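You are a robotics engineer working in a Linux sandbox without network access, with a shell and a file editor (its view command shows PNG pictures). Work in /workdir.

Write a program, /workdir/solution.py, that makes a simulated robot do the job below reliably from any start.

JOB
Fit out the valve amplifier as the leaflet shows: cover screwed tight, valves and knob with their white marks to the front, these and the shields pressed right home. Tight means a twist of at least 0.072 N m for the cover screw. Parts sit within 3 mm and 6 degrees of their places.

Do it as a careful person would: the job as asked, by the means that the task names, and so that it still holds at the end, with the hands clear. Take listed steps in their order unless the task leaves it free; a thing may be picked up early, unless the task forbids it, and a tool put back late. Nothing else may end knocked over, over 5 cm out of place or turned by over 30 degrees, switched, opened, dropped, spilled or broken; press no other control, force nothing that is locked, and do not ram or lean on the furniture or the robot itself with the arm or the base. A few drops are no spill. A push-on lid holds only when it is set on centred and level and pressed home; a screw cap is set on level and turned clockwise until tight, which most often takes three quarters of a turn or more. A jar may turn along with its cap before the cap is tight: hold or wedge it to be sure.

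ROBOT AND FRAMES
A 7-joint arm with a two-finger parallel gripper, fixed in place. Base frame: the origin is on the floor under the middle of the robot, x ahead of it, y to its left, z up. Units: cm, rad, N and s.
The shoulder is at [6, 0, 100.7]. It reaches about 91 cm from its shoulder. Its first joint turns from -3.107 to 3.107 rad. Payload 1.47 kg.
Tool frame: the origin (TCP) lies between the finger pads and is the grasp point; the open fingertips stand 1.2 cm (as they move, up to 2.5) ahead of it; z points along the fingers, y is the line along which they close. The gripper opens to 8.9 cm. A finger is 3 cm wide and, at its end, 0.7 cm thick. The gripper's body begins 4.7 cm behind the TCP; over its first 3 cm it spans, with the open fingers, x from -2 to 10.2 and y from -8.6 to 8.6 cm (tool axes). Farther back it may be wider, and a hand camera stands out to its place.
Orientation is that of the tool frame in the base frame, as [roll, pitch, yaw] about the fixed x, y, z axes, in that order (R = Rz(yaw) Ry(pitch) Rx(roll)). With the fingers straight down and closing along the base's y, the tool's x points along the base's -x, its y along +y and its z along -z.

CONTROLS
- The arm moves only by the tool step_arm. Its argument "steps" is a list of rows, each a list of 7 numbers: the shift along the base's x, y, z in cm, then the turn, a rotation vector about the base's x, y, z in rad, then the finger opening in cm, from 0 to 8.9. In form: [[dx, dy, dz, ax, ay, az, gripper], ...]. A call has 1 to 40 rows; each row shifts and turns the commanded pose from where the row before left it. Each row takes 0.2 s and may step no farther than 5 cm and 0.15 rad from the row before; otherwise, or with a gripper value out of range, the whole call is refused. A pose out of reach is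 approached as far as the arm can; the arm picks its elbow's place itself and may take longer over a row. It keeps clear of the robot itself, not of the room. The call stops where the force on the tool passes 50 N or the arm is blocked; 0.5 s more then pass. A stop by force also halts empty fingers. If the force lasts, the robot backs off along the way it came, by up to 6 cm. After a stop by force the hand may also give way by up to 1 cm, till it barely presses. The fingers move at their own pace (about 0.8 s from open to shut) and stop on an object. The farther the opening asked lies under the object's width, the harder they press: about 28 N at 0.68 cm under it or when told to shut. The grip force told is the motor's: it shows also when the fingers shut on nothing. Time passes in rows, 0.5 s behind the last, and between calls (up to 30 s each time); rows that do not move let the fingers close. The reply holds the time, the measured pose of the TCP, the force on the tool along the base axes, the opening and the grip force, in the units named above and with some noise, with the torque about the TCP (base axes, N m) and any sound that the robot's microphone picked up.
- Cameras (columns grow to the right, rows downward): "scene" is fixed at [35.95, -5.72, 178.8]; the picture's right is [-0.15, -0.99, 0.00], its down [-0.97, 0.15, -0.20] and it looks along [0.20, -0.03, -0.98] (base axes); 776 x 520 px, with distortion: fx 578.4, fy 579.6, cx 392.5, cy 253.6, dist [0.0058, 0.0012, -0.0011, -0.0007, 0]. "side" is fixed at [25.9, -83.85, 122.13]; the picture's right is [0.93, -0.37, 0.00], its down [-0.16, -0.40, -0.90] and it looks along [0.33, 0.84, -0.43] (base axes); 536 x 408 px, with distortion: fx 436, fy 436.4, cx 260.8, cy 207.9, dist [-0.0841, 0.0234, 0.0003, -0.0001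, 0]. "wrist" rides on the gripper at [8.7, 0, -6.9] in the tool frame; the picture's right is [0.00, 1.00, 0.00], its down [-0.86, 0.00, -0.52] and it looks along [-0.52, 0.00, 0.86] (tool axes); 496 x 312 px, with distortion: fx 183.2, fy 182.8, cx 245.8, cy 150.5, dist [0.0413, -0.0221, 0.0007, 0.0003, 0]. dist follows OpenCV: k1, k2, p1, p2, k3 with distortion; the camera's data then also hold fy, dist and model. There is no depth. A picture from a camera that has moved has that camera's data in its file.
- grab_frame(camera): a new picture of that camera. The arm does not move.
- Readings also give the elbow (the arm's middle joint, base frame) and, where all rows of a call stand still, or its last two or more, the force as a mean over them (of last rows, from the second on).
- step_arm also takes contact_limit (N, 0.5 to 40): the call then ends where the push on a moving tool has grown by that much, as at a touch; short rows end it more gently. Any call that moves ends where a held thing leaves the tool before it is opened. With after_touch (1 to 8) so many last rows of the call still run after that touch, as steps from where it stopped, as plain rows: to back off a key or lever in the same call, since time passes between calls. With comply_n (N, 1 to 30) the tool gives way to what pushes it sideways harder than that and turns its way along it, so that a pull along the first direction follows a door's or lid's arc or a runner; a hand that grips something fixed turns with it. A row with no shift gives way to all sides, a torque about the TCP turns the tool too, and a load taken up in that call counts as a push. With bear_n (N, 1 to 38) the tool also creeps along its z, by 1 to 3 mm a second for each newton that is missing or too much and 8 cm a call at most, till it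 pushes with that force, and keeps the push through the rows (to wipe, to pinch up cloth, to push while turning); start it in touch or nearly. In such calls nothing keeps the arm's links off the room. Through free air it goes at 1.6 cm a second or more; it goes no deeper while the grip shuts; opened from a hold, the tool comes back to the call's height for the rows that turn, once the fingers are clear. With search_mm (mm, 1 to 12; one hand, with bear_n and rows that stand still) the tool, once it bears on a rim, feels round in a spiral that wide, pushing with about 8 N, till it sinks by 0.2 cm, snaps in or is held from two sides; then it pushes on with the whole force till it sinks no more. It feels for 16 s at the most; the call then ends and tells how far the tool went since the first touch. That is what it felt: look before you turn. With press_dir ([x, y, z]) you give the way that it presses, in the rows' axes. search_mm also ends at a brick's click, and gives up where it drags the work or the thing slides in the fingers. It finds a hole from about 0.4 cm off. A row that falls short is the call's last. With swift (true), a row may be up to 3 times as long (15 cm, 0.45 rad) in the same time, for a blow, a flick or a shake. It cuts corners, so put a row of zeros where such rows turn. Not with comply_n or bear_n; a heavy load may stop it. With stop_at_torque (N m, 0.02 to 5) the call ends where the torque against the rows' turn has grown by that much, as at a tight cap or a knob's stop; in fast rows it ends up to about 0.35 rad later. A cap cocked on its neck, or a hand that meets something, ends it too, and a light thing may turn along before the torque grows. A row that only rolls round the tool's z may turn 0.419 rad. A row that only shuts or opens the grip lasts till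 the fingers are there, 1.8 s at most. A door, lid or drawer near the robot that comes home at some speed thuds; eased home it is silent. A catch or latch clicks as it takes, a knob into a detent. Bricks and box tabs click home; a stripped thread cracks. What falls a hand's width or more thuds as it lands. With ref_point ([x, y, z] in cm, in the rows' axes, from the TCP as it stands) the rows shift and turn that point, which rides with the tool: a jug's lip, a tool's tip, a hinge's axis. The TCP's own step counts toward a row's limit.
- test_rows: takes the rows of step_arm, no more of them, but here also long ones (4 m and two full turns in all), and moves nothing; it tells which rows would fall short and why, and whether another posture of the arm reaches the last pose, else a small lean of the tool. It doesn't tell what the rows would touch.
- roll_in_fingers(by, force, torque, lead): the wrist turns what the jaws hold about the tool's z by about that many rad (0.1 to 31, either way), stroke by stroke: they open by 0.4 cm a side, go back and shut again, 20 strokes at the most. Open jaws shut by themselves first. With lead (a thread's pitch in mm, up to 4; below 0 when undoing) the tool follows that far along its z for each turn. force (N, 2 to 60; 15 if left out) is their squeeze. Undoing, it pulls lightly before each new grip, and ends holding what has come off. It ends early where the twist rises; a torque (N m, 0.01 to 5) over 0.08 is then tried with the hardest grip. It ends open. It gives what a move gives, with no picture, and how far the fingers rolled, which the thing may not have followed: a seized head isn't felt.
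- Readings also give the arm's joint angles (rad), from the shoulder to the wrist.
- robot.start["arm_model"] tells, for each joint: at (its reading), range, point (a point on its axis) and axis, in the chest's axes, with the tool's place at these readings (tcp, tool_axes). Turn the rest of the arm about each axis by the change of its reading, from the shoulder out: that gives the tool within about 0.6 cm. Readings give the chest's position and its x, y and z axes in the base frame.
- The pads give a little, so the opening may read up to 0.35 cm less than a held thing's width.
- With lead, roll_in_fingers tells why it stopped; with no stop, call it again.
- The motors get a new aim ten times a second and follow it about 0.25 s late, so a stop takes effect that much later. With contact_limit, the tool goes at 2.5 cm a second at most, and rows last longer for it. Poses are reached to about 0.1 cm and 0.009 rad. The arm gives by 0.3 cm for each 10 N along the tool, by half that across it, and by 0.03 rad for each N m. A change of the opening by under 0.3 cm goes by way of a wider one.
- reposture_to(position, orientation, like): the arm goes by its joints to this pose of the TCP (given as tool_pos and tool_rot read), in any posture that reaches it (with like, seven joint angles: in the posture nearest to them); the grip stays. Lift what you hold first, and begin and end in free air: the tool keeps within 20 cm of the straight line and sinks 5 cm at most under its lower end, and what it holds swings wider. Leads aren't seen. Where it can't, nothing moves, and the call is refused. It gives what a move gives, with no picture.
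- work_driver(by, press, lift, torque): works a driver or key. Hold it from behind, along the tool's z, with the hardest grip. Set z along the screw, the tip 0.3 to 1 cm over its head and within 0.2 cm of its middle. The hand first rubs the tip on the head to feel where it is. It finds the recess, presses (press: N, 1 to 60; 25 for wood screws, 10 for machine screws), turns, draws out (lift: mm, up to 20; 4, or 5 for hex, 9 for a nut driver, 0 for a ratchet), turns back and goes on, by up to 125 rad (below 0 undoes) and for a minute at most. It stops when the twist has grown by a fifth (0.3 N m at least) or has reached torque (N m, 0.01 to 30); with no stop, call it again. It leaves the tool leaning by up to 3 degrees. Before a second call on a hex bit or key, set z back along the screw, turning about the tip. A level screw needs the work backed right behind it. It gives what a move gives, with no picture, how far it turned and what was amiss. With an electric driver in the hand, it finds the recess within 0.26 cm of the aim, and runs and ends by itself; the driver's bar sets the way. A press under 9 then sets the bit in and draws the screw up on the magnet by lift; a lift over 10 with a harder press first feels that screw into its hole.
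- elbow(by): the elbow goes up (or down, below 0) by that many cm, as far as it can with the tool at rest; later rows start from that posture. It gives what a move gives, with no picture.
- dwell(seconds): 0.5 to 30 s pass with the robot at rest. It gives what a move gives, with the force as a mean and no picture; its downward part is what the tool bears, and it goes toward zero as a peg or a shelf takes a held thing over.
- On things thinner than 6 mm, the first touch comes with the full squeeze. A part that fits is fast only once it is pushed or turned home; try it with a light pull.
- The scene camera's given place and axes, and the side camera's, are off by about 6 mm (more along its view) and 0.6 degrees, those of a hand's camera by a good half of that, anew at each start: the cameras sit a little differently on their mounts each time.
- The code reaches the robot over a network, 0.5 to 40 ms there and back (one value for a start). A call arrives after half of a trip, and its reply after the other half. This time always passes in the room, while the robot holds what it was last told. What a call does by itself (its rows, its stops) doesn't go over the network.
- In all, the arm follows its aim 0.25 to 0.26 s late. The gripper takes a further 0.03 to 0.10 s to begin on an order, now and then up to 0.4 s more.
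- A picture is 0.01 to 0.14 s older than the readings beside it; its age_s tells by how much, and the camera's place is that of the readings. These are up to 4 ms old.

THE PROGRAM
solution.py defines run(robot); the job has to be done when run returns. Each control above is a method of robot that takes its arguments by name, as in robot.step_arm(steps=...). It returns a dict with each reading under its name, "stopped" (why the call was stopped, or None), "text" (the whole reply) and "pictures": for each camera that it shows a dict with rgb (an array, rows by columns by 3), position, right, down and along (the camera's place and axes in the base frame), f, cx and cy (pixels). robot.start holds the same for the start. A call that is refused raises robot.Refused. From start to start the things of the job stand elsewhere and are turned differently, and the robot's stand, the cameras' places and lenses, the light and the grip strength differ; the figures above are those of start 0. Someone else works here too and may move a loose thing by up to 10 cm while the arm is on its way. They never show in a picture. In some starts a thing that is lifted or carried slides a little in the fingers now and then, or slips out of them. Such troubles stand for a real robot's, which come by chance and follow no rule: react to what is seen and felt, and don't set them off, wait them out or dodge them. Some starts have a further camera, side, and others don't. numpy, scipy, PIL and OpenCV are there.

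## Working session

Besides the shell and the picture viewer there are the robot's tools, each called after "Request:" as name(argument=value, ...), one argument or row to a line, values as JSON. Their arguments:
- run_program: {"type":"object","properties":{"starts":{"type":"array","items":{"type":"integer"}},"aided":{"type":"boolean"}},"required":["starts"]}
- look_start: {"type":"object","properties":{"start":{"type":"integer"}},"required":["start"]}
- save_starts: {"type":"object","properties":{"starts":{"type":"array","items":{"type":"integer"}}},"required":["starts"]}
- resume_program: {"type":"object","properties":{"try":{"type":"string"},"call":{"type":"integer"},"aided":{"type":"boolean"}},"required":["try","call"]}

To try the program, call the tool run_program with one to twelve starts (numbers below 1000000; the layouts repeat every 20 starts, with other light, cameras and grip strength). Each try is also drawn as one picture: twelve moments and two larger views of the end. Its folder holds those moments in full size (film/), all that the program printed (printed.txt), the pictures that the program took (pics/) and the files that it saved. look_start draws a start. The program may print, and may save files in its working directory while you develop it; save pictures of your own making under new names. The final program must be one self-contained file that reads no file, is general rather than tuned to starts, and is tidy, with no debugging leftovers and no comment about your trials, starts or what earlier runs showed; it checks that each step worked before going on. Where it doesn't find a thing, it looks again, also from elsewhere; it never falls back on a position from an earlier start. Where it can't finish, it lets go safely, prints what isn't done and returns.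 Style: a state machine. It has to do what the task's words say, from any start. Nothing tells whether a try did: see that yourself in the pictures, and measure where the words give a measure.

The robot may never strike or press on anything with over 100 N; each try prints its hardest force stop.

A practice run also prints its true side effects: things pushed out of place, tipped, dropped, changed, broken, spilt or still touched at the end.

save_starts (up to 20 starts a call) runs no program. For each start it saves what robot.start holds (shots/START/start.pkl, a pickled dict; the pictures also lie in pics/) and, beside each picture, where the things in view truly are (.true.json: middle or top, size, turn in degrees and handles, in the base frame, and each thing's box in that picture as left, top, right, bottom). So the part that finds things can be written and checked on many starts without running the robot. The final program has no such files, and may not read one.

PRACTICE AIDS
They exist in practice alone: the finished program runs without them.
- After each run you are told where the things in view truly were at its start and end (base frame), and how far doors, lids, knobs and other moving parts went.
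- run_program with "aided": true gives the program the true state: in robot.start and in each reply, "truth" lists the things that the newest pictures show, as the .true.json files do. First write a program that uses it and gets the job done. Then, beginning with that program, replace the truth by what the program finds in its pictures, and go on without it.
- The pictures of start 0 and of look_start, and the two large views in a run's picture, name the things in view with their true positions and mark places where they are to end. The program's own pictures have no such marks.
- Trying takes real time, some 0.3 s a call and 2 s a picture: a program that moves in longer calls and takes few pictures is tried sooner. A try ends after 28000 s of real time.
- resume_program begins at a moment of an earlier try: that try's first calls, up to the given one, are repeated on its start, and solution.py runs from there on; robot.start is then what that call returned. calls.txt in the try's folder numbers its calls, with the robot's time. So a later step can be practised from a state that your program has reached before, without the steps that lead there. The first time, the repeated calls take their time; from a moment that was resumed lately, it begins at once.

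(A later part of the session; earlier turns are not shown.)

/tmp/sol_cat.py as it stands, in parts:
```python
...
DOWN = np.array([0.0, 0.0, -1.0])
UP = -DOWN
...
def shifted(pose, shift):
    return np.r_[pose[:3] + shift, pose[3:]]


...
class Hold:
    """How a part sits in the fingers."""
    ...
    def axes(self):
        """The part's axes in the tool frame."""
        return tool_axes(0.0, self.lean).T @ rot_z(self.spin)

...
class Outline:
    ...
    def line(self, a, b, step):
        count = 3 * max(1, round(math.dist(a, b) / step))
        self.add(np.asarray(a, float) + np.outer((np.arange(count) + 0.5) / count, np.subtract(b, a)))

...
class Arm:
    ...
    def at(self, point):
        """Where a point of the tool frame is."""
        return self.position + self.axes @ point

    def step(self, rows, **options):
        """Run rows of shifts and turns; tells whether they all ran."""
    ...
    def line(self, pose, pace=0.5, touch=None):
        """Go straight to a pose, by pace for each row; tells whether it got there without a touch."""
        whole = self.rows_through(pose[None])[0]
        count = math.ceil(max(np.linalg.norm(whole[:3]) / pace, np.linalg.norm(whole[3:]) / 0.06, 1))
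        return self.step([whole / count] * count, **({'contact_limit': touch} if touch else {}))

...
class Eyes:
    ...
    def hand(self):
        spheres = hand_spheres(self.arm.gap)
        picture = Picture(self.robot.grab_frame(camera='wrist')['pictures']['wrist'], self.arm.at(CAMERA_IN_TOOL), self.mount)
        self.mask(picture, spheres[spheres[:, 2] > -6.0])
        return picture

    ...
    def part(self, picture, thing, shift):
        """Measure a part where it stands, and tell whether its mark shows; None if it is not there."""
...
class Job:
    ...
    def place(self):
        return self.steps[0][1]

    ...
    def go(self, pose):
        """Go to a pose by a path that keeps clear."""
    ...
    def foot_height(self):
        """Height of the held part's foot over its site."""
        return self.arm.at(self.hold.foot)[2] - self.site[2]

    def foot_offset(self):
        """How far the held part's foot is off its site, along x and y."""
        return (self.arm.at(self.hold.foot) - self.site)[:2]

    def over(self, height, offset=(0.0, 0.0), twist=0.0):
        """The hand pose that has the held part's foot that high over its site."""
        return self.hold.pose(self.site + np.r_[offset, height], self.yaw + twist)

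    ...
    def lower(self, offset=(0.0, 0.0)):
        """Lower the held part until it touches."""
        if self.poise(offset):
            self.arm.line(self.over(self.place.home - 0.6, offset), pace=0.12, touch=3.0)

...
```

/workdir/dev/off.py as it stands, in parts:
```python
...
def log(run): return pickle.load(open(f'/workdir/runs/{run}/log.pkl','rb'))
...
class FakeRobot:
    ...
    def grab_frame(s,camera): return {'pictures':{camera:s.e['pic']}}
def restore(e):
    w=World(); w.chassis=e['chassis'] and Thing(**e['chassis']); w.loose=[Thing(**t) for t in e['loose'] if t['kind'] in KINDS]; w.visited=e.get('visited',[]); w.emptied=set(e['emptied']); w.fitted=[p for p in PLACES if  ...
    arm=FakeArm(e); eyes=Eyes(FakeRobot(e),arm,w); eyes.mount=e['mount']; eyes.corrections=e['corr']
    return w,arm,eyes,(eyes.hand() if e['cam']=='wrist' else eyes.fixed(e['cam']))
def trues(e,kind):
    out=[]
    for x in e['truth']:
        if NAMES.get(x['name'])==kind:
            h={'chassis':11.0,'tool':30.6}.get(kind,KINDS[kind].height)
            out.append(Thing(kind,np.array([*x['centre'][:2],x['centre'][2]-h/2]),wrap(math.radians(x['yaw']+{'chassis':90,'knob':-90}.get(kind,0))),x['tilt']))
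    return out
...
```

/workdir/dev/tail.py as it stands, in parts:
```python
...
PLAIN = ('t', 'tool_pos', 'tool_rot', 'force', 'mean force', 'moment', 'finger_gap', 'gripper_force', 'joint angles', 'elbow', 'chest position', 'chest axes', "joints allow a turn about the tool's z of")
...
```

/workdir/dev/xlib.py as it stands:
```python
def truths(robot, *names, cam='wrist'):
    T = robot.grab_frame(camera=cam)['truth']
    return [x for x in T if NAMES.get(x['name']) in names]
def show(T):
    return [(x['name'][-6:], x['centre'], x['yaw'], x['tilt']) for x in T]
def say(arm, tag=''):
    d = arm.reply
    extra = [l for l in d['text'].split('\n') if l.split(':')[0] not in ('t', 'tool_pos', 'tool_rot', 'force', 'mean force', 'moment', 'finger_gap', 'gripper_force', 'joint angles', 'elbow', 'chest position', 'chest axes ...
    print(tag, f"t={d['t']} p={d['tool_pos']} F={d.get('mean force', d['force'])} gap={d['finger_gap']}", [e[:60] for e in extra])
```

```bash
cd /workdir; sed -n 301,600p src/f_job.py; cat dev/tail.py dev/mk.sh
```

```text
            return State.FINISH
        if self.holding:
            return State.PUT_BACK if self.action == 'put back' else State.CARRY
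        if self.action == 'put back':
            self.undone.append(self.steps[0])
            return self.step_done()
        if self.place in self.world.fitted:
            return State.CHECK
        return State.APPROACH if self.astray else State.LOCATE

    def locate(self):
        """Look at where a part of the kind should stand, from several sides if need be, and choose the part and its hold."""
        kind = self.place.kind
        height, slant = (22.0, 0.7) if kind in VALVES else (42.0, 0.4) if kind == 'tool' else (27.0, 0.4)
        self.arm.opening = 8.9
        self.raise_elbow()
        for aim in sorted(self.world.of_kind(kind), key=lambda thing: math.dist(thing.foot, self.arm.position)):
            front = aim.yaw if kind in VALVES else self.kin.azimuth(aim.foot) + math.pi
            for side in (front if kind in VALVES else None, front + 0.8, front - 0.8, front + 1.7, front - 1.7):
                if not self.go_to_see(aim.foot, height, side, slant):
                    continue
                picture = self.eyes.hand()
                fresh = self.eyes.take_stock(picture, aim.foot, 17.0)
                offers = [thing for holder in fresh for thing in [holder, *self.world.contents(holder)] if thing.kind == kind]
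                parts = [part for part, whole in (self.eyes.part(picture, offer, 0.35) for offer in offers) if whole]
                options = [(*self.planner.choose_hold(part, self.place), part) for part in parts]
                if options:
                    _, self.hold, self.part = min(options, key=lambda option: option[0])
                    if self.hold is None:
                        raise Trouble(f'the hand has no room at the {kind}')
                    return State.APPROACH
        self.world.doubt(HOLDER.get(kind, kind))
        raise Trouble(f'no {kind} is found')

    def approach(self):
        """Hover at the part and measure it from close by."""
        self.arm.opening = self.planner.opening_for(self.part.kind)
        self.go(self.planner.hover(self.hold.pose(self.part.foot, self.part.yaw), self.part))
        seen, _ = self.eyes.part(self.eyes.hand(), self.part, 0.6)
        if seen is None or math.dist(seen.foot, self.part.foot) > 0.5 or abs(wrap(seen.yaw - self.part.yaw)) > 0.3:
            raise Trouble(f'the {self.part.kind} no longer stands as it did')
        self.part = seen
        return State.GRASP

    def grasp(self):
        """Go in, shut the fingers and draw the part out."""
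        arm, part = self.arm, self.part
        grasp = self.hold.pose(part.foot, part.yaw)
        arm.line(self.planner.hover(grasp, part))
        if not arm.line(grasp, touch=4.0):
            raise Trouble(f'the hand touched something on its way to the {part.kind}')
        arm.align(grasp, np.array([0.0, 0.0, 1.5]), 0.08)
        arm.fingers(KINDS[part.kind].width - 1.0)
        self.check_grip()
        self.hold = replace(self.hold, foot=arm.axes.T @ (part.foot - arm.position) * [1, 0, 1])
        seen = self.eyes.held(self.eyes.hand(), self.hold)
        if seen is not None and abs((seen.top() - self.hold.top()) @ tool_axes(0.0, self.hold.lean)[0]) > 0.8:
            raise Trouble(f'the {part.kind} has been moved')
        # Little of the knob or the screwdriver shows in the fingers, so only changes from this view will count.
        self.bias = (seen if seen and part.kind in ('knob', 'tool') else self.hold, self.hold)
        pull_out = self.place.clear + 1.0 - self.foot_height() if self.astray else self.world.pull_out(part)
        self.holding, self.astray, arm.snapped = True, False, False
        self.world.take(part)
        if not arm.line(shifted(grasp, UP * pull_out), pace=0.6, touch=20.0):
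            raise Trouble(f'the {part.kind} does not come free')
        self.check_grip()
        return State.NEXT

    def carry(self):
        """Bring the part over its place, and look at how it sits in the fingers and where the chassis is."""
        self.yaw, _ = self.planner.choose_yaw(self.hold, self.place)
        for _ in range(3):
            self.go(self.over(self.place.clear + 2.0))
            former = self.hold
            self.picture = self.look_holding()
            chassis = self.eyes.fit_chassis(self.picture, self.world.chassis)
            moved = chassis.score > 0.45 and self.follow_chassis(chassis, 0.45)
            if not moved and math.dist(former.foot, self.hold.foot) < 0.4 and abs(former.spin - self.hold.spin) < 0.07:
                break
        return {'cover': State.SET_DOWN, 'screw': State.FEEL_IN, 'tool': State.DRIVE}.get(self.place.kind, State.PRESS_IN)

    def set_down(self):
        """Lower the cover to the deck, and centre it on its posts from just above."""
        self.lower()
        rest = self.foot_height()
        if abs(rest) > 0.4:
            raise Trouble('the cover does not come down on the deck')
        self.arm.align(self.over(rest + 0.1), self.hold.foot, 0.025)
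        self.check_grip()
        return State.RELEASE

    def feel_in(self):
        """Peck with the screw until it is in the cover's hole, then slide it over the post until it drops in."""
        arm, place = self.arm, self.place
        cover = fit_thing(self.picture, self.world.at_home(PLACES[0]), 0.6, 0.1)
        if cover.score < 0.5:
            raise Trouble('the cover does not show')
        hole = self.world.hole_offset(cover, place)
        spread = (0.16, 0.11)       # the screw leans most easily along the pads
        in_cover = Odds(arm.pose[3], spread, 0.13, hole * max(1 - 0.06 / max(np.linalg.norm(hole), 1e-6), 0))
        in_post = Odds(arm.pose[3], spread, 0.08)
        arm.line(self.over(place.clear + 0.5, in_cover.best()), touch=3.0)
        for _ in range(20):
            if self.foot_height() > POST + 0.1:
                arm.align(self.over(place.meet + 0.25, in_cover.best()), self.hold.foot, 0.05)
                arm.line(self.over(place.home - 0.2, in_cover.best()), pace=0.1, touch=2.5)
            else:
                arm.bear(2.5, rows=7, slide=in_post.best() - self.foot_offset())
            if self.foot_height() < POST - 0.15:
                break
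            (in_cover if self.foot_height() > POST + 0.1 else in_post).missed(self.foot_offset())
        if self.foot_height() > place.home + 0.15:
            arm.bear(3.0, rows=10)
        self.check_grip()
        if not -0.25 < self.foot_height() - place.home < 0.4 or np.linalg.norm(self.foot_offset()) > 0.4:
            raise Trouble(f'the {place.name} does not drop into its post')
        return State.RELEASE

    def drive(self):
        """Feel for the screw's recess with the bit, and run the screw down until the twist has reached its mark."""
        arm, place = self.arm, self.place
        arm.nudge(np.zeros(3))
        odds, weight = Odds(arm.pose[3], (0.25, 0.14), 0.17), arm.load
        for _ in range(10):
            self.lower(odds.best())
            spot, on_head = self.foot_offset(), self.foot_height() > place.home + 0.15
            tight = self.run_down(weight)
            arm.line(shifted(arm.pose, UP * (place.clear + 0.6 - self.foot_height())), pace=0.3)
            if tight:
                return self.step_done()
            odds.missed(spot, *((0.0, 0.65) if on_head else (0.4,)))
            self.look_holding()
        raise Trouble(f'the {place.name} does not get tight')

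    def press_in(self):
        """Set the part on its socket or shaft and press until it snaps home, or at least stands well in."""
        odds = Odds(self.arm.pose[3], (0.12, 0.08), 0.15)
        for _ in range(8):
            self.poise(odds.best())
            self.push(odds.best(), (9.0, 16.0) if self.place.kind in VALVES else (7.0, 11.0))
            self.check_grip()
            odds.missed(self.foot_offset())
            if not self.arm.snapped and self.foot_height() < self.place.meet - 0.6:
                self.look_holding()
            if self.arm.snapped or self.foot_height() < self.place.meet - 0.6:
                return State.RELEASE
        raise Trouble(f'the {self.place.name} does not go in')

    def let_go(self, part):
        self.arm.fingers(self.planner.opening_for(part.kind))
        self.holding = False
        self.rise_to(part.foot[2] + KINDS[part.kind].height + 5.0)

    def release(self):
        self.world.fitted.append(self.place)
        self.let_go(self.world.at_home(self.place))
        return State.CHECK if self.arm.snapped or self.place.kind in ('cover', 'screw') else State.PRESS_TOP

    def press_top(self):
        """Press on a part that is in but not home with the shut fingertips."""
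        grip, self.hold = self.hold, self.planner.choose_press(self.hold, self.place, self.yaw)
        self.arm.fingers(0.0)
        self.arm.line(self.over(self.place.meet + 0.8))
        self.lower()
        self.push(np.zeros(2), (14.0, 28.0))
        part = Thing(grip.kind, self.site + UP * self.foot_height(), self.yaw)
        self.rise_to(self.arm.position[2] + 4.0)
        self.hold = grip
        if not self.arm.snapped:
            self.take_again(part, f'the {self.place.name} does not snap home')
        return State.CHECK

    def check(self):
        """Look at the part in its place. A valve or shield that has snapped in is home, and can only face the right way."""
        place, home = self.place, self.world.at_home(self.place)
        if place.kind in VALVES or place.kind == 'shield':
            return self.step_done()
        seen, whole = self.eyes.part(self.eyes.hand(), home, 0.5)
        if not whole:
            self.go(self.planner.view(home.foot, self.arm.pose, 20.0, side=self.troubles * 2.0))
            seen, whole = self.eyes.part(self.eyes.hand(), home, 0.5)
        if not whole:
            raise Trouble(f'the {place.name} does not show at its place')
        if place.kind == 'cover' and max(np.linalg.norm(self.world.hole_offset(seen, head)) for head in HEADS) > 0.22:
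            self.take_again(replace(seen, yaw=self.yaw + wrap(seen.yaw - home.yaw)), 'the cover is off its posts')
        if place.kind == 'knob' and abs(wrap(seen.yaw - home.yaw)) > KNOB_TOLERANCE:
            self.part = replace(home, yaw=seen.yaw)
            return State.TURN_KNOB
        return self.step_done()

    def turn_knob(self):
        """Take the knob again and turn its mark to the front."""
        arm, knob = self.arm, self.part
        error = wrap(knob.yaw - self.yaw)
        arm.opening = self.planner.opening_for('knob')
        self.go(self.over(self.place.clear + 2.0))
        if arm.line(self.over(self.place.home + 0.15), touch=4.0):
            arm.align(self.over(self.place.home + 0.15), self.hold.foot, 0.06)
            arm.fingers(KINDS['knob'].width - 1.0)
            arm.line(self.over(self.place.home + 0.15, twist=-error))
        self.let_go(knob)
        self.troubles += 1
        return State.CHECK if self.troubles < self.TRIES else State.GIVE_UP

    def put_back(self):
        """Stand the held part where it came from; if that is a holder, look first whether it has been moved."""
        arm, world, place = self.arm, self.world, self.place
        self.yaw = self.part.yaw
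        if self.part.hole is not None:
            kind, number = self.part.hole
            former, = world.of_kind(kind)
            short = rot_z(self.yaw - self.hold.spin) @ (-9.0 - 3.0 * (self.troubles % 3), 0.0, 0.0)
            self.go(self.over(15.0, short[:2]) if kind == 'stand' else self.over(place.clear + 4.0))
            found = self.eyes.take_stock(self.look_holding(), former.foot, 14.0, [kind])
            if not found:
                raise Trouble(f'the {kind} is not in sight')
            foot = found[0].point(*HOLES[kind][number][1:])
            if math.dist(foot, self.part.foot) > 0.5:
                self.part = replace(self.part, foot=foot, yaw=self.part.yaw + wrap(found[0].yaw - former.yaw))
                self.yaw = self.part.yaw
        self.go(self.over(place.clear + 1.5))
        odds = Odds(arm.pose[3], (0.3, 0.18), 0.2)
        for _ in range(10):
            self.lower(odds.best())
            self.check_grip()
            odds.missed(self.foot_offset())
            if abs(self.foot_height()) < 0.45:
                self.let_go(self.part)
                world.restore(self.part)
                return self.step_done()
        raise Trouble(f'the {place.name} does not go back')

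    def recover(self):
        """Get clear, look at the chassis or the whole bench anew, and take up the step again."""
        arm = self.arm
        if self.holding:
            self.check_grip()
            free = not arm.snapped and arm.line(shifted(arm.pose, UP * max(self.place.clear + 2.0 - self.foot_height(), 0.3)),
                                                pace=0.3, touch=20.0)
            if not free and self.action == 'fit' and np.linalg.norm(self.foot_offset()) < 0.6:
                return State.RELEASE
            self.rise_to(arm.position[2] + self.world.bench + 18.0 - arm.at(self.hold.foot)[2])
            chassis = self.eyes.refind_chassis(self.look_holding())
            if chassis is not None:
                self.follow_chassis(chassis, 0.45)
            return State.NEXT
        arm.fingers(max(arm.opening, arm.gap + 1.4))
        if self.part is not None and math.dist(arm.position[:2], self.part.foot[:2]) < 4.0:
            arm.line(max(arm.pose, self.planner.hover(arm.pose, self.part), key=lambda pose: pose[2]))
        self.rise_to(self.world.bench + 20.0)
        return State.NEXT if self.calibrated and self.troubles % 2 else State.SURVEY

    def give_up(self):
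        """Leave the rest undone. What is held goes back where it stood or, failing that, is set down where it is."""
        self.undone += [step for step in self.steps if step not in self.undone]
        if self.holding and self.action != 'put back':
            self.steps, self.troubles = [('put back', way_back(self.place.name, self.hold.kind))], 0
            return State.RECOVER
        if self.holding:
            self.arm.line(shifted(self.arm.pose, UP * (self.world.bench - 0.5 - self.arm.at(self.hold.foot)[2])), touch=3.0)
            self.arm.fingers(self.planner.opening_for(self.hold.kind))
            self.holding = False
        return State.FINISH

    def finish(self):
        """Leave the hand open and clear of the work."""
        self.rise_to(self.world.bench + 26.0)
        self.surveys = 0
        self.park()
        return State.DONE


def run(robot):
    Job(robot).run()


# ---- development wrapper
import pickle, time, traceback
np.set_printoptions(precision=2, suppress=True, linewidth=220)
NAMES = {'amplifier chassis': 'chassis', 'transformer cover': 'cover', 'cover screw': 'screw', 'volume knob': 'knob', 'rectifier valve': 'rectifier', 'driver valve': 'driver', 'power valve': 'power', 'valve shield': 'shield', 'valve rack': 'rack', 'cover screw block': 'block', 'blue screwdriver block': 'stand', 'electric cross screwdriver': 'tool'}
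PLAIN = ('t', 'tool_pos', 'tool_rot', 'force', 'mean force', 'moment', 'finger_gap', 'gripper_force', 'joint angles', 'elbow', 'chest position', 'chest axes', "joints allow a turn about the tool's z of")
class Spy:
    def __init__(s, robot):
        s.r, s.start, s.Refused, s.log, s.job, s.state, s.truth, s.n = robot, robot.start, robot.Refused, [], None, '', [], 0
    def __getattr__(s, name):
        def call(**kw):
            d = getattr(s.r, name)(**kw); s.n += 1; j = s.job
            if name == 'grab_frame':
                s.truth = d.get('truth', [])
                s.log.append(dict(n=s.n, state=s.state, step=(j.action, j.place.name) if j.steps else None, nsteps=len(j.steps), cam=kw['camera'], pic=d['pictures'][kw['camera']], truth=s.truth,
                                  reply={k: v for k, v in j.arm.reply.items() if k not in ('pictures', 'truth', 'arm_model')}, mount=j.eyes.mount.copy(), holding=j.holding, yaw=j.yaw, opening=j.arm.opening, snapped=j.arm.snapped,
                                  hold=j.hold and vars(j.hold).copy(), part=j.part and vars(j.part).copy(), chassis=j.world.chassis and vars(j.world.chassis).copy(), bias=j.bias and [vars(b).copy() for b in j.bias], visited=list(j.world.visited),
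                                  loose=[vars(t).copy() for t in j.world.loose], emptied=set(j.world.emptied), fitted=[p.name for p in j.world.fitted], corr=dict(j.eyes.corrections)))
            else:
                extra = [l for l in d['text'].split('\n') if l.split(':')[0] not in PLAIN and 'so far' not in l]
                feel = s.state in ('feel_in', 'press_in', 'press_top', 'drive', 'put_back', 'set_down', 'turn_knob') and j.steps and ('contact_limit' in kw or 'bear_n' in kw or 'mean force' in d and len(kw['steps']) == 3)
                if feel:
                    print(f"      #{s.n} foot", np.array(d['tool_pos']) + Rotation.from_euler('xyz', d['tool_rot']).apply(j.hold.foot) - j.site, 'bear' if 'bear_n' in kw else 'line' if 'contact_limit' in kw else 'nudge', d.get('mean force', d['force']), f"Mz={d['moment'][2]} gap={d['finger_gap']}", [e[:40] for e in extra] or '')
                elif extra or VERBOSE:
                    print(f"      #{s.n} {name} { {k: v for k, v in kw.items() if k not in ('steps', 'press_dir', 'like', 'position', 'orientation')} } t={d['t']} p={d['tool_pos']} F={d.get('mean force', d['force'])} gap={d['finger_gap']} gf={d['gripper_force']}", [e[:90] for e in extra])
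            return d
        return call
    def true(s, kind, near):
        best = None
        for x in s.truth:
            if NAMES.get(x['name']) == kind:
                h = {'chassis': 11.0, 'tool': 30.6}.get(kind, KINDS[kind].height)
                t = Thing(kind, np.array([*x['centre'][:2], x['centre'][2] - h / 2]), wrap(math.radians(x['yaw'] + {'chassis': 90, 'knob': -90}.get(kind, 0))), x['tilt'])
                if best is None or math.dist(t.foot, near) < math.dist(best.foot, near): best = t
        return best
    def cmp(s, tag, t):
        g = s.true(t.kind, t.foot)
        e = wrap(t.yaw - g.yaw) if g else 0
        if t.kind in ('cover', 'block', 'stand'): e = wrap(2 * e) / 2
        if t.kind == 'tool': e = wrap(4 * e) / 4
        if t.kind in ('screw', 'shield'): e = 0
        print(f'   {tag} {t.kind} {t.foot} s={t.score:.2f}', f'err {t.foot - g.foot} yaw {math.degrees(e):.1f} tilt {g.score}' if g else 'no truth')
class DevJob(Job):
    pass
def traced(name):
    def state(self):
        spy = self.robot; spy.state = name; t0 = time.process_time()
        if name != 'next': print(f"#{spy.n} t={self.arm.reply['t']} {name} {self.place.name if self.steps else ''}")
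        place = self.place if self.steps else None
        out = getattr(Job, name)(self)
        if name == 'calibrate': print('   mount', np.round(self.eyes.mount, 3).tolist()); spy.cmp('', self.world.chassis)
        if name in ('survey', 'calibrate', 'sweep'): print('   ', [(t.kind, np.round(t.foot[:2], 1).tolist(), round(t.score, 2)) for t in self.world.loose])
        if name in ('locate', 'approach'): spy.cmp('', self.part)
        if name in ('locate', 'grasp', 'carry'): print(f'   hold {self.hold.foot} lean {math.degrees(self.hold.lean):.1f} spin {math.degrees(self.hold.spin):.1f}')
        if name == 'carry':
            A = self.arm.axes @ self.hold.axes(); h = {'tool': 30.6}.get(self.hold.kind, KINDS[self.hold.kind].height) / 2
            spy.cmp('in hand', Thing(self.hold.kind, self.arm.at(self.hold.foot) + h * (A[:, 2] - UP), math.atan2(A[1, 0], A[0, 0])))
            spy.cmp('fit', self.eyes.fit_chassis(self.picture, self.world.chassis))
        if name == 'check':
            if PEEK and spy.log[-1]['state'] != 'check': self.eyes.hand()
            if spy.log[-1]['state'] == 'check': spy.cmp('RESULT', self.world.at_home(place))
            if place.kind == 'screw': spy.cmp('RESULT', self.world.at_home(PLACES[0]))
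        return out
    return state
for _s in State:
    if _s is not State.DONE: setattr(DevJob, _s.name.lower(), traced(_s.name.lower()))
VERBOSE = False; ONLY = None; RESUME = None; FIRST = 'NEXT'; PEEK = True; experiment = None
def make_job(robot):
    spy = Spy(robot)
    if not RESUME:
        spy.job = job = DevJob(spy); return spy, job
    import base64, zlib
    st, e = pickle.loads(zlib.decompress(base64.b64decode(RESUME)))
    spy.start = st; spy.job = job = DevJob(spy); spy.n = e['n']
    job.arm.note(robot.start if 'tool_pos' in robot.start else robot.dwell(seconds=0.5)); job.arm.opening = e['opening']; job.arm.snapped = e['snapped']
    w = job.world; w.chassis = Thing(**e['chassis']); w.loose = [Thing(**t) for t in e['loose']]; w.emptied = e['emptied']; w.visited = e['visited']
    w.fitted = [p for p in PLACES if p.name in e['fitted']]; job.eyes.mount = e['mount']; job.eyes.corrections = e['corr']; job.calibrated = True
    job.holding = e['holding']; job.hold = e['hold'] and Hold(**e['hold']); job.part = e['part'] and Thing(**e['part']); job.yaw = e.get('yaw', 0.0)
    job.bias = e['bias'] and [Hold(**b) for b in e['bias']]
    job.steps = job.steps[[(a, p.name) for a, p in job.steps].index(e['step']):]
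    return spy, job
def run(robot):
    import sys
    out = sys.stdout; sys.stdout = open('trace.txt', 'w')
    spy, job = make_job(robot)
    job.steps = [s for s in job.steps if ONLY is None or s[1].kind in ONLY]
    try:
        if experiment: experiment(spy, job)
        else: job.run(State[FIRST]) if RESUME else job.run()
    except Exception: traceback.print_exc(file=sys.stdout)
    sys.stdout.close(); sys.stdout = out
    lines = open('trace.txt').read().splitlines()
    for l in [l for l in lines if l and l[0] not in ' #'][-(40 if experiment else 6):]: print(l[:200 if experiment else 120])
    pickle.dump(dict(log=spy.log, start={k: v for k, v in spy.start.items()}), open('log.pkl', 'wb'))
#!/bin/bash
# mk.sh final | mk.sh "TIGHTEN=False; ..."
cd /workdir
if [ "$1" = final ]; then cat src/[a-z]_*.py > solution.py
else (cat src/[a-z]_*.py dev/tail.py; echo "$1") > solution.py; fi
python3 -m py_compile solution.py && wc -l solution.py
```

```bash
cd /workdir; ls runs | tail -14; cat dev/off.py dev/dr.py dev/rs.py dev/v_pics.py; grep -n "put_back" runs/036_start12/trace.txt | head -20
```

```text
035_start4
035_start8
036_start1
036_start10
036_start12
036_start14
036_start15
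036_start16
036_start17
036_start18
036_start5
036_start6
036_start7
036_start9
# offline helpers: all sources in this namespace, logs as pictures
import pickle, sys, glob, os
os.environ['OMP_NUM_THREADS']='1'
_src=''.join(open(p).read() for p in sorted(glob.glob('/workdir/src/[a-z]_*.py'))); open('/tmp/sol_cat.py','w').write(_src)
exec(compile(_src,'/tmp/sol_cat.py','exec'))
np.set_printoptions(precision=2, suppress=True, linewidth=200)
NAMES = {'amplifier chassis': 'chassis', 'transformer cover': 'cover', 'cover screw': 'screw', 'volume knob': 'knob', 'rectifier valve': 'rectifier', 'driver valve': 'driver', 'power valve': 'power', 'valve shield': 'shield', 'valve rack': 'rack', 'cover screw block': 'block', 'blue screwdriver block': 'stand', 'electric cross screwdriver': 'tool'}
def log(run): return pickle.load(open(f'/workdir/runs/{run}/log.pkl','rb'))
class FakeArm(Arm):
    def __init__(s,e): s.note(e['reply']); s.opening=s.gap
class FakeRobot:
    def __init__(s,e): s.e=e
    def grab_frame(s,camera): return {'pictures':{camera:s.e['pic']}}
def restore(e):
    w=World(); w.chassis=e['chassis'] and Thing(**e['chassis']); w.loose=[Thing(**t) for t in e['loose'] if t['kind'] in KINDS]; w.visited=e.get('visited',[]); w.emptied=set(e['emptied']); w.fitted=[p for p in PLACES if p.name in e['fitted']]
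    arm=FakeArm(e); eyes=Eyes(FakeRobot(e),arm,w); eyes.mount=e['mount']; eyes.corrections=e['corr']
    return w,arm,eyes,(eyes.hand() if e['cam']=='wrist' else eyes.fixed(e['cam']))
def trues(e,kind):
    out=[]
    for x in e['truth']:
        if NAMES.get(x['name'])==kind:
            h={'chassis':11.0,'tool':30.6}.get(kind,KINDS[kind].height)
            out.append(Thing(kind,np.array([*x['centre'][:2],x['centre'][2]-h/2]),wrap(math.radians(x['yaw']+{'chassis':90,'knob':-90}.get(kind,0))),x['tilt']))
    return out
def true_near(e,kind,at): return min(trues(e,kind),key=lambda t:math.dist(t.foot,at),default=None)
def crop(P,point,h,size=240,img=None):
    im=cv2.getRectSubPix(P.rgb if img is None else img,(2*h,2*h),tuple(map(float,P.project(point))))
    return cv2.resize(im,(size,size),interpolation=cv2.INTER_CUBIC)
def save(name,img): cv2.imwrite(f'/workdir/v/{name}.png',np.ascontiguousarray(img[...,::-1]))
# dr.py RUN... : one line per drive
import sys,re
for run in sys.argv[1:]:
    st='';out='';hold='';err=''
    for l in open(f'/workdir/runs/{run}/trace.txt'):
        m=re.match(r'#(\d+) t=\S+ (\w+) (.*)',l)
        if m:
            if out: print(out); out=''
            st=m.group(2)
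            if st in('drive','put_back'): out=f"{run[4:]} #{m.group(1)} {st} {m.group(3)[:5]} {hold} {err} |"; prev=''
        elif l.startswith('   hold'): hold=re.search(r'lean \S+',l).group(0)
        elif 'in hand' in l: err='tilt'+l.split('tilt')[1].rstrip()
        elif st in('drive','put_back'):
            m=re.match(r'\s+#\d+ foot \[(.*?)\] (\w+) \[(.*?)\] Mz=(\S+)',l)
            if m:
                p=[float(v) for v in m.group(1).split()]
                if m.group(2)=='line' and 'stopped' in l or st=='put_back' and m.group(2)=='line' and p[2]<1: out+=f" T[{p[0]:+.2f},{p[1]:+.2f},{p[2]:.2f}]"
                if m.group(2)=='bear': out+=f" {p[2]:.2f}"+('!' if 'stopped' in l else '')
# rs.py RUN CALL "opts" [experiment.py] : dev build that resumes with the job's state as it was at that picture
import sys, pickle, base64, glob, zlib
run, call, opts = sys.argv[1], int(sys.argv[2]), sys.argv[3]
D = pickle.load(open(f'/workdir/runs/{run}/log.pkl', 'rb'))
e = max((e for e in D['log'] if e['n'] <= call), key=lambda e: e['n'])
e = {k: v for k, v in e.items() if k not in ('pic', 'truth', 'reply')}
st = dict(D['start']); st.pop('truth', None); st['pictures'] = {c: {k: v for k, v in p.items() if k != 'rgb'} for c, p in st['pictures'].items()}
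print(e['n'], e['state'], e['step'])
src = ''.join(open(p).read() for p in sorted(glob.glob('/workdir/src/[a-z]_*.py'))) + open('/workdir/dev/tail.py').read()
src += f"RESUME = {base64.b64encode(zlib.compress(pickle.dumps((st, e))))!r}\n{opts}\n"
if len(sys.argv) > 4: src += open('/workdir/dev/xlib.py').read() + open(sys.argv[4]).read()
compile(src, 'solution.py', 'exec'); open('/workdir/solution.py', 'w').write(src)
# v_pics.py RUN n n n ... : montage of logged pictures
exec(open('dev/off.py').read())
D=log(sys.argv[1]); ims=[]
for n in map(int,sys.argv[2:]):
    e=min(D['log'],key=lambda e:abs(e['n']-n)); im=np.asarray(e['pic']['rgb']).copy(); im=cv2.resize(im,(620,390)); im=(255*(im/255.)**0.75).astype(np.uint8)
    cv2.putText(im,f"{e['n']} {e['state']}",(5,15),0,0.5,(255,255,0),1); ims.append(im)
while len(ims)%2: ims.append(0*ims[0])
save('pics',np.vstack([np.hstack(ims[i:i+2]) for i in range(0,len(ims),2)]))
117:#130 t=235.0 put_back screwdriver
144:put_back: the screwdriver does not go back
147:#176 t=300.5 put_back screwdriver
177:put_back: the screwdriver does not go back
180:#221 t=359.8 put_back screwdriver
210:put_back: the screwdriver does not go back
213:#267 t=420.1 put_back screwdriver
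243:put_back: the screwdriver does not go back
246:#316 t=486.1 put_back screwdriver
```

```bash
cd /workdir; sed -n 117,146p runs/036_start12/trace.txt | cut -c1-170; python3 dev/dr.py 036_start12 036_start14 036_start1 036_start5 036_start9 036_start15 036_start16 036_start17 036_start18 035_start2 035_start4 035_start13| grep put_back | cut -c1-330
```

```text
#130 t=235.0 put_back screwdriver
      #134 foot [0.15 0.17 6.76] line [0.5, 0.2, -3.0] Mz=0.02 gap=4.19 
      #136 foot [-0.08 -0.08  5.4 ] line [0.4, 0.1, -2.0] Mz=0.01 gap=4.19 ['stopped in row 15: the force on the tool']
      #137 foot [-0.03 -0.06  6.69] line [0.8, -0.6, -3.1] Mz=-0.03 gap=4.19 
      #138 foot [0.22 0.03 6.79] line [-1.3, -0.9, -3.7] Mz=-0.02 gap=4.19 
      #139 foot [0.15 0.05 5.37] line [0.3, -0.2, -2.1] Mz=-0.01 gap=4.19 ['stopped in row 16: the force on the tool']
      #140 foot [0.12 0.01 6.85] line [0.4, -0.4, -3.0] Mz=0.01 gap=4.19 
      #141 foot [-0.22  0.16  6.81] line [0.0, 0.1, -2.6] Mz=-0.05 gap=4.19 
      #146 foot [-0.15  0.09  5.39] line [0.6, -0.3, -0.6] Mz=0.0 gap=4.19 ['stopped in row 15: the force on the tool']
      #147 foot [-0.29  0.14  6.78] line [0.8, 0.9, -2.8] Mz=0.01 gap=4.19 
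      #148 foot [ 0.33 -0.11  6.8 ] line [0.4, 0.6, -3.6] Mz=0.0 gap=4.19 
      #152 foot [ 0.41 -0.19  6.39] line [0.5, -0.6, -1.9] Mz=0.0 gap=4.19 ['stopped in row 7: the force on the tool ']
      #153 foot [ 0.32 -0.14  6.68] line [0.4, 0.5, -2.9] Mz=-0.02 gap=4.19 
      #154 foot [-0.36 -0.13  6.83] line [0.1, 0.4, -2.9] Mz=-0.02 gap=4.19 
      #158 foot [-0.3  -0.01  5.39] line [1.7, -0.6, -2.1] Mz=0.02 gap=4.19 ['stopped in row 15: the force on the tool']
      #159 foot [-0.59 -0.04  6.81] line [-0.5, -0.6, -3.8] Mz=-0.01 gap=4.19 
      #160 foot [ 0.17 -0.23  6.77] line [-0.3, 0.0, -3.1] Mz=0.0 gap=4.19 
      #161 foot [ 0.21 -0.2   6.62] line [0.2, 0.0, -2.7] Mz=0.01 gap=4.19 ['stopped in row 5: the force on the tool ']
      #162 foot [0.44 0.13 6.7 ] line [-0.6, -0.5, -2.5] Mz=-0.02 gap=4.19 
      #163 foot [0.47 0.12 6.62] line [0.0, 0.0, -2.3] Mz=0.0 gap=4.19 ['stopped in row 5: the force on the tool ']
      #164 foot [-0.05  0.36  6.86] line [-0.5, -0.3, -3.2] Mz=-0.02 gap=4.19 
      #166 foot [0.17 0.24 6.61] line [-0.2, -0.2, -1.6] Mz=0.02 gap=4.19 ['stopped in row 5: the force on the tool ']
      #167 foot [-0.55 -0.02  6.83] line [0.8, -0.1, -3.0] Mz=-0.02 gap=4.19 
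      #169 foot [-0.36  0.01  5.6 ] line [0.9, 0.7, -1.7] Mz=-0.01 gap=4.19 ['stopped in row 13: the force on the tool']
      #170 foot [-0.57  0.12  6.78] line [-0.6, -0.3, -3.8] Mz=-0.01 gap=4.19 
      #171 foot [-0.14 -0.35  6.88] line [-0.2, 0.7, -2.2] Mz=0.03 gap=4.19 
      #173 foot [-0.35 -0.02  5.98] line [0.2, 0.4, -3.0] Mz=-0.02 gap=4.19 ['stopped in row 9: the force on the tool ']
put_back: the screwdriver does not go back
#173 t=296.8 recover screwdriver
      #175 step_arm {} t=300.5 p=[76.46, -38.05, 106.13] F=[-0.3, -0.6, -3.4] gap=4.19 gf=27.2 ['out of reach, approached as far as the arm can: row 4 (row 4: the arm is 
start12 #130 put_back screw lean 35.0 tilt 0 | T[-0.08,-0.08,5.40] T[+0.15,+0.05,5.37] T[-0.15,+0.09,5.39] T[+0.41,-0.19,6.39] T[-0.30,-0.01,5.39] T[+0.21,-0.20,6.62] T[+0.47,+0.12,6.62] T[+0.17,+0.24,6.61] T[-0.36,+0.01,5.60] T[-0.35,-0.02,5.98]
start12 #176 put_back screw lean 35.0 tilt 0 | T[+0.02,+0.00,6.39] T[-0.16,-0.03,6.41] T[+0.34,+0.03,6.40] T[-0.47,+0.10,5.40] T[+0.12,-0.28,6.41] T[-0.03,+0.23,6.40] T[-0.42,-0.11,5.41] T[+0.31,+0.22,6.41] T[+0.45,-0.24,6.39] T[-0.25,-0.27,6.01]
start12 #221 put_back screw lean 35.0 tilt 0 | T[+0.01,+0.02,6.41] T[-0.36,+0.07,5.42] T[+0.24,-0.00,6.41] T[-0.32,-0.21,5.82] T[+0.03,-0.27,6.41] T[+0.03,+0.19,6.41] T[+0.51,+0.00,6.41] T[+0.36,-0.24,6.42] T[+0.26,+0.25,6.41] T[-0.30,+0.11,5.41]
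start12 #267 put_back screw lean 35.0 tilt 0 | T[+0.09,-0.01,6.42] T[-0.30,+0.09,5.43] T[-0.23,-0.00,5.89] T[+0.38,-0.03,6.41] T[+0.14,+0.19,6.43] T[-0.22,-0.11,5.40] T[-0.10,-0.19,5.41] T[+0.08,-0.06,5.84] T[-0.14,+0.05,5.41] T[-0.50,-0.17,6.43]
start12 #316 put_back screw lean 35.0 tilt 0 | T[+0.12,+0.01,0.01]
start14 #108 put_back screw lean 30.0 tilt 0 | T[+0.07,-0.06,6.49] T[-0.20,-0.08,6.52] T[+0.31,+0.12,6.49] T[-0.04,+0.14,6.49] T[-0.44,-0.05,6.47] T[+0.41,-0.21,6.49] T[-0.01,-0.33,6.47] T[-0.24,+0.17,6.50] T[+0.21,+0.31,6.51] T[-0.30,-0.27,6.48]
start14 #161 put_back screw lean 30.0 tilt 0 | T[+0.11,-0.02,6.43] T[-0.32,-0.03,5.42] T[-0.28,+0.11,5.43] T[-0.17,-0.15,5.84] T[+0.23,+0.15,6.46] T[-0.12,+0.19,5.98] T[+0.38,-0.17,6.45] T[+0.59,+0.17,6.46] T[-0.03,-0.15,5.89] T[-0.36,-0.18,5.46]
start14 #213 put_back screw lean 30.0 tilt 0 | T[-0.00,+0.09,5.41] T[-0.06,+0.00,5.44] T[+0.19,-0.08,5.43] T[-0.39,-0.12,6.41] T[+0.18,+0.17,5.41] T[-0.16,-0.32,5.95] T[+0.27,-0.03,5.94] T[-0.27,+0.02,5.41] T[+0.44,+0.14,6.42] T[-0.13,+0.14,5.42]
start14 #261 put_back screw lean 30.0 tilt 0 | T[-0.14,-0.05,5.41] T[-0.08,-0.10,5.68] T[-0.09,+0.04,5.40] T[-0.01,+0.02,5.43] T[+0.08,+0.16,5.40] T[+0.20,-0.04,5.41] T[-0.41,-0.11,6.41] T[+0.41,+0.17,5.40] T[-0.27,+0.22,6.43] T[+0.06,-0.20,5.81]
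start14 #315 put_back screw lean 30.0 tilt 0 | T[+0.14,+0.01,5.40] T[-0.08,-0.12,5.82] T[-0.12,+0.07,5.38] T[-0.26,+0.05,5.39] T[+0.39,+0.17,6.39] T[-0.35,-0.09,5.39] T[+0.13,+0.31,6.42] T[+0.34,-0.17,6.38] T[-0.28,-0.14,5.42] T[-0.00,-0.26,5.88]
start14 #362 put_back screw lean 30.0 tilt 0 | T[-0.02,-0.06,6.41] T[+0.25,+0.01,6.40] T[-0.41,-0.07,5.41] T[+0.05,+0.25,6.41] T[-0.39,-0.02,5.41] T[-0.27,-0.21,5.40] T[-0.30,+0.02,5.40] T[+0.42,+0.18,6.42] T[+0.15,-0.24,6.41] T[-0.26,+0.13,5.41]
start14 #413 put_back screw lean 30.0 tilt 0 | T[-0.13,-0.00,5.41] T[-0.00,+0.09,5.41] T[+0.19,-0.07,5.97] T[+0.13,+0.15,5.42] T[-0.35,-0.15,6.43] T[+0.27,+0.12,5.40] T[+0.09,+0.00,5.44] T[+0.11,-0.20,5.41] T[-0.18,+0.11,5.87] T[+0.51,+0.02,6.40]
start14 #461 put_back screw lean 30.0 tilt 0 | T[+0.00,+0.06,0.01]
start1 #133 put_back screw lean 20.0 tilt 0 | T[+0.03,-0.01,0.01]
start5 #120 put_back screw lean 19.0 tilt 1 | T[+0.09,+0.01,-0.15]
start9 #141 put_back screw lean 36.2 tilt 1 | T[+0.08,-0.10,-0.03]
start15 #119 put_back screw lean 24.2 tilt 0 | T[-0.09,+0.08,0.01]
start16 #129 put_back screw lean 25.0 tilt 0 | T[+0.05,-0.16,0.01]
start17 #106 put_back screw lean 36.3 tilt 1 | T[-0.05,+0.02,5.85] T[+0.25,-0.23,6.41] T[-0.15,+0.13,-0.01]
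start18 #119 put_back screw lean 24.2 tilt 1 | T[-0.07,-0.05,-0.28]
start2 #113 put_back screw lean 30.0 tilt 0 | T[-0.09,-0.01,0.13]
start4 #186 put_back screw lean 38.6 tilt 2 | T[+0.09,+0.03,5.96] T[-0.17,-0.05,6.59] T[+0.52,+0.17,0.18]
start13 #124 put_back screw lean 20.7 tilt 1 | T[-0.08,+0.04,-0.17]
```

```bash
cd /workdir; cat dev/xlib.py; ls dev; cat > /tmp/v.py <<'E'
exec(open('dev/off.py').read())
D=log('036_start14')
for e in D['log']:
    if e['state'] in('put_back','recover','drive','carry') and e['hold'] and e['hold']['kind']=='tool':
        w,arm,eyes,P=restore(e); h=Hold(**e['hold']); t=trues(e,'tool'); s=trues(e,'stand')
        A=arm.axes@h.axes(); c=arm.at(h.foot)+A[:,2]*15.3
        tr=[x for x in e['truth'] if x['name'].startswith('electric')]
        print(e['n'],e['state'],h.foot,round(math.degrees(h.lean),1),'centre err',c-tr[0]['centre'] if tr else None, tr and (tr[0]['yaw'],tr[0]['tilt']), s and (s[0].foot,round(math.degrees(s[0].yaw))), e['part']['foot'], round(math.degrees(e['part']['yaw'])))
E
python3 /tmp/v.py; ls runs/036_start14/ runs/036_start14/film
```

```text
def truths(robot, *names, cam='wrist'):
    T = robot.grab_frame(camera=cam)['truth']
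    return [x for x in T if NAMES.get(x['name']) in names]
def show(T):
    return [(x['name'][-6:], x['centre'], x['yaw'], x['tilt']) for x in T]
def say(arm, tag=''):
    d = arm.reply
    extra = [l for l in d['text'].split('\n') if l.split(':')[0] not in ('t', 'tool_pos', 'tool_rot', 'force', 'mean force', 'moment', 'finger_gap', 'gripper_force', 'joint angles', 'elbow', 'chest position', 'chest axes', "joints allow a turn about the tool's z of")]
    print(tag, f"t={d['t']} p={d['tool_pos']} F={d.get('mean force', d['force'])} gap={d['finger_gap']}", [e[:60] for e in extra])
ba.py
ba2.py
base.py
cam.py
cone.pkl
dr.py
e1.py
e10.py
e11.py
e12.py
e13.py
e14.py
e15.py
e2.py
e3.py
e4.py
e5.py
e6.py
e7.py
e8.py
e9.py
k0.py
lay.py
m0.pkl
marks.pkl
mk.sh
mont.py
off.py
pk.py
pk2.py
rs.py
t_cal.py
t_carry.py
t_coarse.py
t_cone.py
t_dist.py
t_drift.py
t_drv.py
t_far.py
t_far2.py
t_far3.py
t_fit.py
t_hand.py
t_hand2.py
t_held.py
t_knob.py
t_line.py
t_mark.py
t_mark2.py
t_mark3.py
t_mark4.py
t_plan.py
t_shape.py
t_shape2.py
t_stripe.py
t_tall.py
t_tool.py
t_tool2.py
t_tool3.py
t_top.py
t_vh.py
t_vh2.py
t_vh3.py
t_vh4.py
t_vh5.py
t_yaws.py
tail.py
tr.sh
tw.py
v_fallen.py
v_fit.py
v_knob.py
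v_knob2.py
v_pics.py
v_rect.py
v_rect2.py
v_t2.py
v_tool.py
v_toolfit.py
v_toolmask.py
v_valve.py
vh.pkl
x1.py
x2.py
x3.py
x4.py
x5.py
x6.py
x7.py
x8.py
x9.py
xk.sh
xlib.py
y1.py
87 carry [-8.17 -0.   16.52] 30.0 centre err [-0.03 -0.03  0.02] (-60.0, 1) [] [ 74.98 -34.84  73.58] -76
99 carry [-8.17 -0.   16.52] 30.0 centre err [-0.05 -0.02 -0.04] (-45.0, 0) [] [ 74.98 -34.84  73.58] -76
110 put_back [-8.17 -0.   16.52] 30.0 centre err [-0.03 -0.07  0.27] (-76.0, 0) (array([ 75.1, -34.8,  73. ]), -76) [ 74.98 -34.84  73.58] -76
161 recover [-9.14 -0.01 16.17] 33.0 centre err [-0.24 -0.06  0.09] (-75.0, 3) (array([ 75.1, -34.8,  73. ]), -76) [ 74.98 -34.84  73.58] -76
163 put_back [-8.82 -0.01 16.45] 31.8 centre err [-0.15 -0.03  0.08] (-76.0, 2) [] [ 74.98 -34.84  73.58] -76
213 recover [-8.82 -0.01 16.45] 31.8 centre err [-0.18  0.01  0.02] (-76.0, 2) (array([ 75. , -34.8,  73. ]), -75) [ 74.98 -34.84  73.58] -76
215 put_back [-8.57 -0.01 16.66] 30.9 centre err [-0.07  0.04 -0.01] (-76.0, 1) [] [ 74.98 -34.84  73.58] -76
261 recover [-8.33 -0.01 16.78] 30.2 centre err [-0.03  0.04  0.01] (-76.0, 0) (array([ 74.7, -34.8,  73. ]), -75) [ 74.98 -34.84  73.58] -76
263 put_back [-8.61 -0.01 16.58] 31.1 centre err [-0.06 -0.04 -0.04] (-76.0, 1) (array([ 74.7, -34.8,  73. ]), -75) [ 74.98 -34.84  73.58] -76
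315 recover [-8.42 -0.01 16.75] 30.5 centre err [-0.04 -0.04  0.04] (-76.0, 0) (array([ 75.2, -34.8,  73. ]), -74) [ 74.98 -34.84  73.58] -76
317 put_back [-8.63 -0.01 16.59] 31.2 centre err [-0.08 -0.06 -0.02] (-76.0, 1) [] [ 74.98 -34.84  73.58] -76
362 recover [-8.35 -0.01 16.79] 30.3 centre err [0.03 0.03 0.02] (-76.0, 0) (array([ 74.7, -34.9,  73. ]), -73) [ 74.98 -34.84  73.58] -76
364 put_back [-8.61 -0.01 16.63] 31.1 centre err [-0.11  0.03 -0.05] (-76.0, 0) [] [ 74.98 -34.84  73.58] -76
413 recover [-8.61 -0.01 16.63] 31.1 centre err [-0.05  0.01 -0.03] (-76.0, 1) (array([ 74.8, -34.7,  73. ]), -73) [ 74.98 -34.84  73.58] -76
415 put_back [-8.61 -0.01 16.63] 31.1 centre err [-0.07 -0.04 -0.04] (-76.0, 0) (array([ 74.8, -34.7,  73. ]), -73) [ 74.98 -34.84  73.58] -76
461 recover [-8.61 -0.01 16.63] 31.1 centre err [-0.09 -0.02 -0.02] (-76.0, 1) (array([ 75.1, -34.7,  73. ]), -72) [ 74.98 -34.84  73.58] -76
463 put_back [-8.61 -0.01 16.63] 31.1 centre err [-0.07 -0.05  0.02] (-75.0, 0) [] [ 74.98 -34.84  73.58] -76
runs/036_start14/:
calls.txt
film
film.png
log.pkl
pics
printed.txt
solution.py
trace.txt

runs/036_start14/film:
00_0s.png
01_47s.png
02_96s.png
03_141s.png
04_207s.png
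05_286s.png
06_444s.png
07_609s.png
08_753s.png
09_880s.png
10_1040s.png
11_1116s.png
```

```bash
cd /workdir; cat > dev/x10.py <<'E'
def experiment(spy, job):
    arm = job.arm; spy.state = 'x'
    job.yaw = job.part.yaw
    job.go(job.over(job.place.clear + 1.5))
    job.eyes.hand()
    try: spy.grab_frame(camera='side')
    except Exception as e: print(e)
    for k, off in enumerate([(-0.2, 0.1), (0.2, 0.1), (0.0, -0.25), (0.45, 0.0)]):
        job.lower(np.array(off))
        print('peck', off, job.foot_offset(), round(job.foot_height(), 2), arm.reply['force'])
        if job.foot_height() > 1:
            t0 = arm.reply['t']
            arm.step(np.zeros((4, 6)), bear_n=5.0, search_mm=5, press_dir=DOWN.tolist())
            say(arm, '  search'); print('  ', [l for l in arm.reply['text'].split('\n') if l.split(':')[0] not in PLAIN], job.foot_offset(), round(job.foot_height(), 2), round(arm.reply['t'] - t0, 1))
            print('  ', show(truths(spy, 'tool', 'stand', cam='scene')))
        arm.line(shifted(arm.pose, UP * (7.5 - job.foot_height())), pace=0.4)
E
python3 dev/rs.py 036_start14 110 "VERBOSE=False" dev/x10.py
```

```text
110 put_back ('put back', 'screwdriver')
```

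Request:
resume_program(
  try="036_start14",
  call=110,
  aided=true,
)

```text
start 14: the program ran to its end; ended at 274 s after 28 calls; force stops 0; side effects: triode tool power is still touched; picture: runs/037_start14/film.png
truly, at the start (base frame, cm): amplifier chassis middle [53.8, -8.0, 78.5], turned -90.0 degrees; transformer cover middle [55.4, -37.5, 75.6], turned -77.0 degrees; cover screw middle [63.7, -37.9, 75.6], turned -177.0 degrees; cover screw middle [63.9, -41.5, 75.6], turned -177.0 degrees; volume knob middle [55.0, -27.9, 73.9], turned 160.0 degrees; rectifier valve middle [67.0, 13.4, 79.5], turned -151.0 degrees; driver valve middle [55.8, 21.8, 78.6], turned 149.0 degrees; driver valve middle [59.0, 14.2, 78.6], turned -136.0 degrees; power valve middle [63.8, 21.0, 80.4], turned 134.0 degrees; power valve middle [71.7, 20.1, 80.4], turned -171.0 degrees; valve shield middle [47.3, -27.4, 77.1], turned 180.0 degrees; valve shield middle [47.6, -40.1, 77.1], turned 172.0 degrees; electric cross screwdriver middle [62.7, 38.5, 88.9], turned -90.0 degrees; way bar (green end pushed in: it drives in; red: o middle [62.2, 38.5, 83.8], slid to 0.5 (shut -0.5, open 0.5); cross screwdriver middle [45.0, 36.0, 74.5], turned -90.0 degrees; woofer screw block middle [52.3, 38.5, 74.2], turned -90.0 degrees
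truly, at the end (base frame, cm): amplifier chassis middle [53.8, -8.0, 78.5], turned -90.0 degrees; transformer cover middle [60.4, -8.1, 81.4], turned 90.0 degrees; cover screw middle [60.4, -11.9, 83.4], turned -175.0 degrees; cover screw middle [60.4, -4.1, 83.4], turned -179.0 degrees; volume knob middle [55.0, -27.9, 73.9], turned 160.0 degrees; rectifier valve middle [67.0, 13.4, 79.5], turned -151.0 degrees; driver valve middle [55.8, 21.8, 78.6], turned 149.0 degrees; driver valve middle [59.0, 14.2, 78.6], turned -136.0 degrees; power valve middle [63.8, 21.0, 80.4], turned 134.0 degrees; power valve middle [71.7, 20.1, 80.4], turned -171.0 degrees; valve shield middle [47.3, -27.4, 77.1], turned 180.0 degrees; valve shield middle [47.6, -40.1, 77.1], turned 172.0 degrees; electric cross screwdriver middle [75.1, -35.0, 96.0], turned -76.0 degrees; way bar (green end pushed in: it drives in; red: o middle [74.5, -35.2, 91.0], slid to 0.5 (shut -0.5, open 0.5); electric cross screwdriver shaft middle [74.8, -35.0, 85.6], turned to -5080.4 degrees (shut 0.0, open 360.0); blue screwdriver block middle [74.8, -34.8, 76.5], turned -76.0 degrees
truly, parts that move: way bar (green end pushed in: it drives in; red: o slides from -5 (shut) to 5 (open) mm: 5 at the start, 5 to 5 on the way, 5 at the end; electric cross screwdriver shaft turns from 0 (shut) to 360 (open) degrees: -0 at the start, -5080.4 to -0 on the way, -5080.4 at the end
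peck (-0.2, 0.1) [-0.08  0.15] 5.73 [0.9, 0.3, -2.1]
peck (0.2, 0.1) [0.22 0.03] 6.75 [-0.6, -1.0, -1.3]
peck (0.0, -0.25) [ 0.05 -0.33] 6.71 [-0.2, 0.1, -1.1]
peck (0.45, 0.0) [0.47 0.01] 6.72 [0.6, -0.3, -1.8]
```

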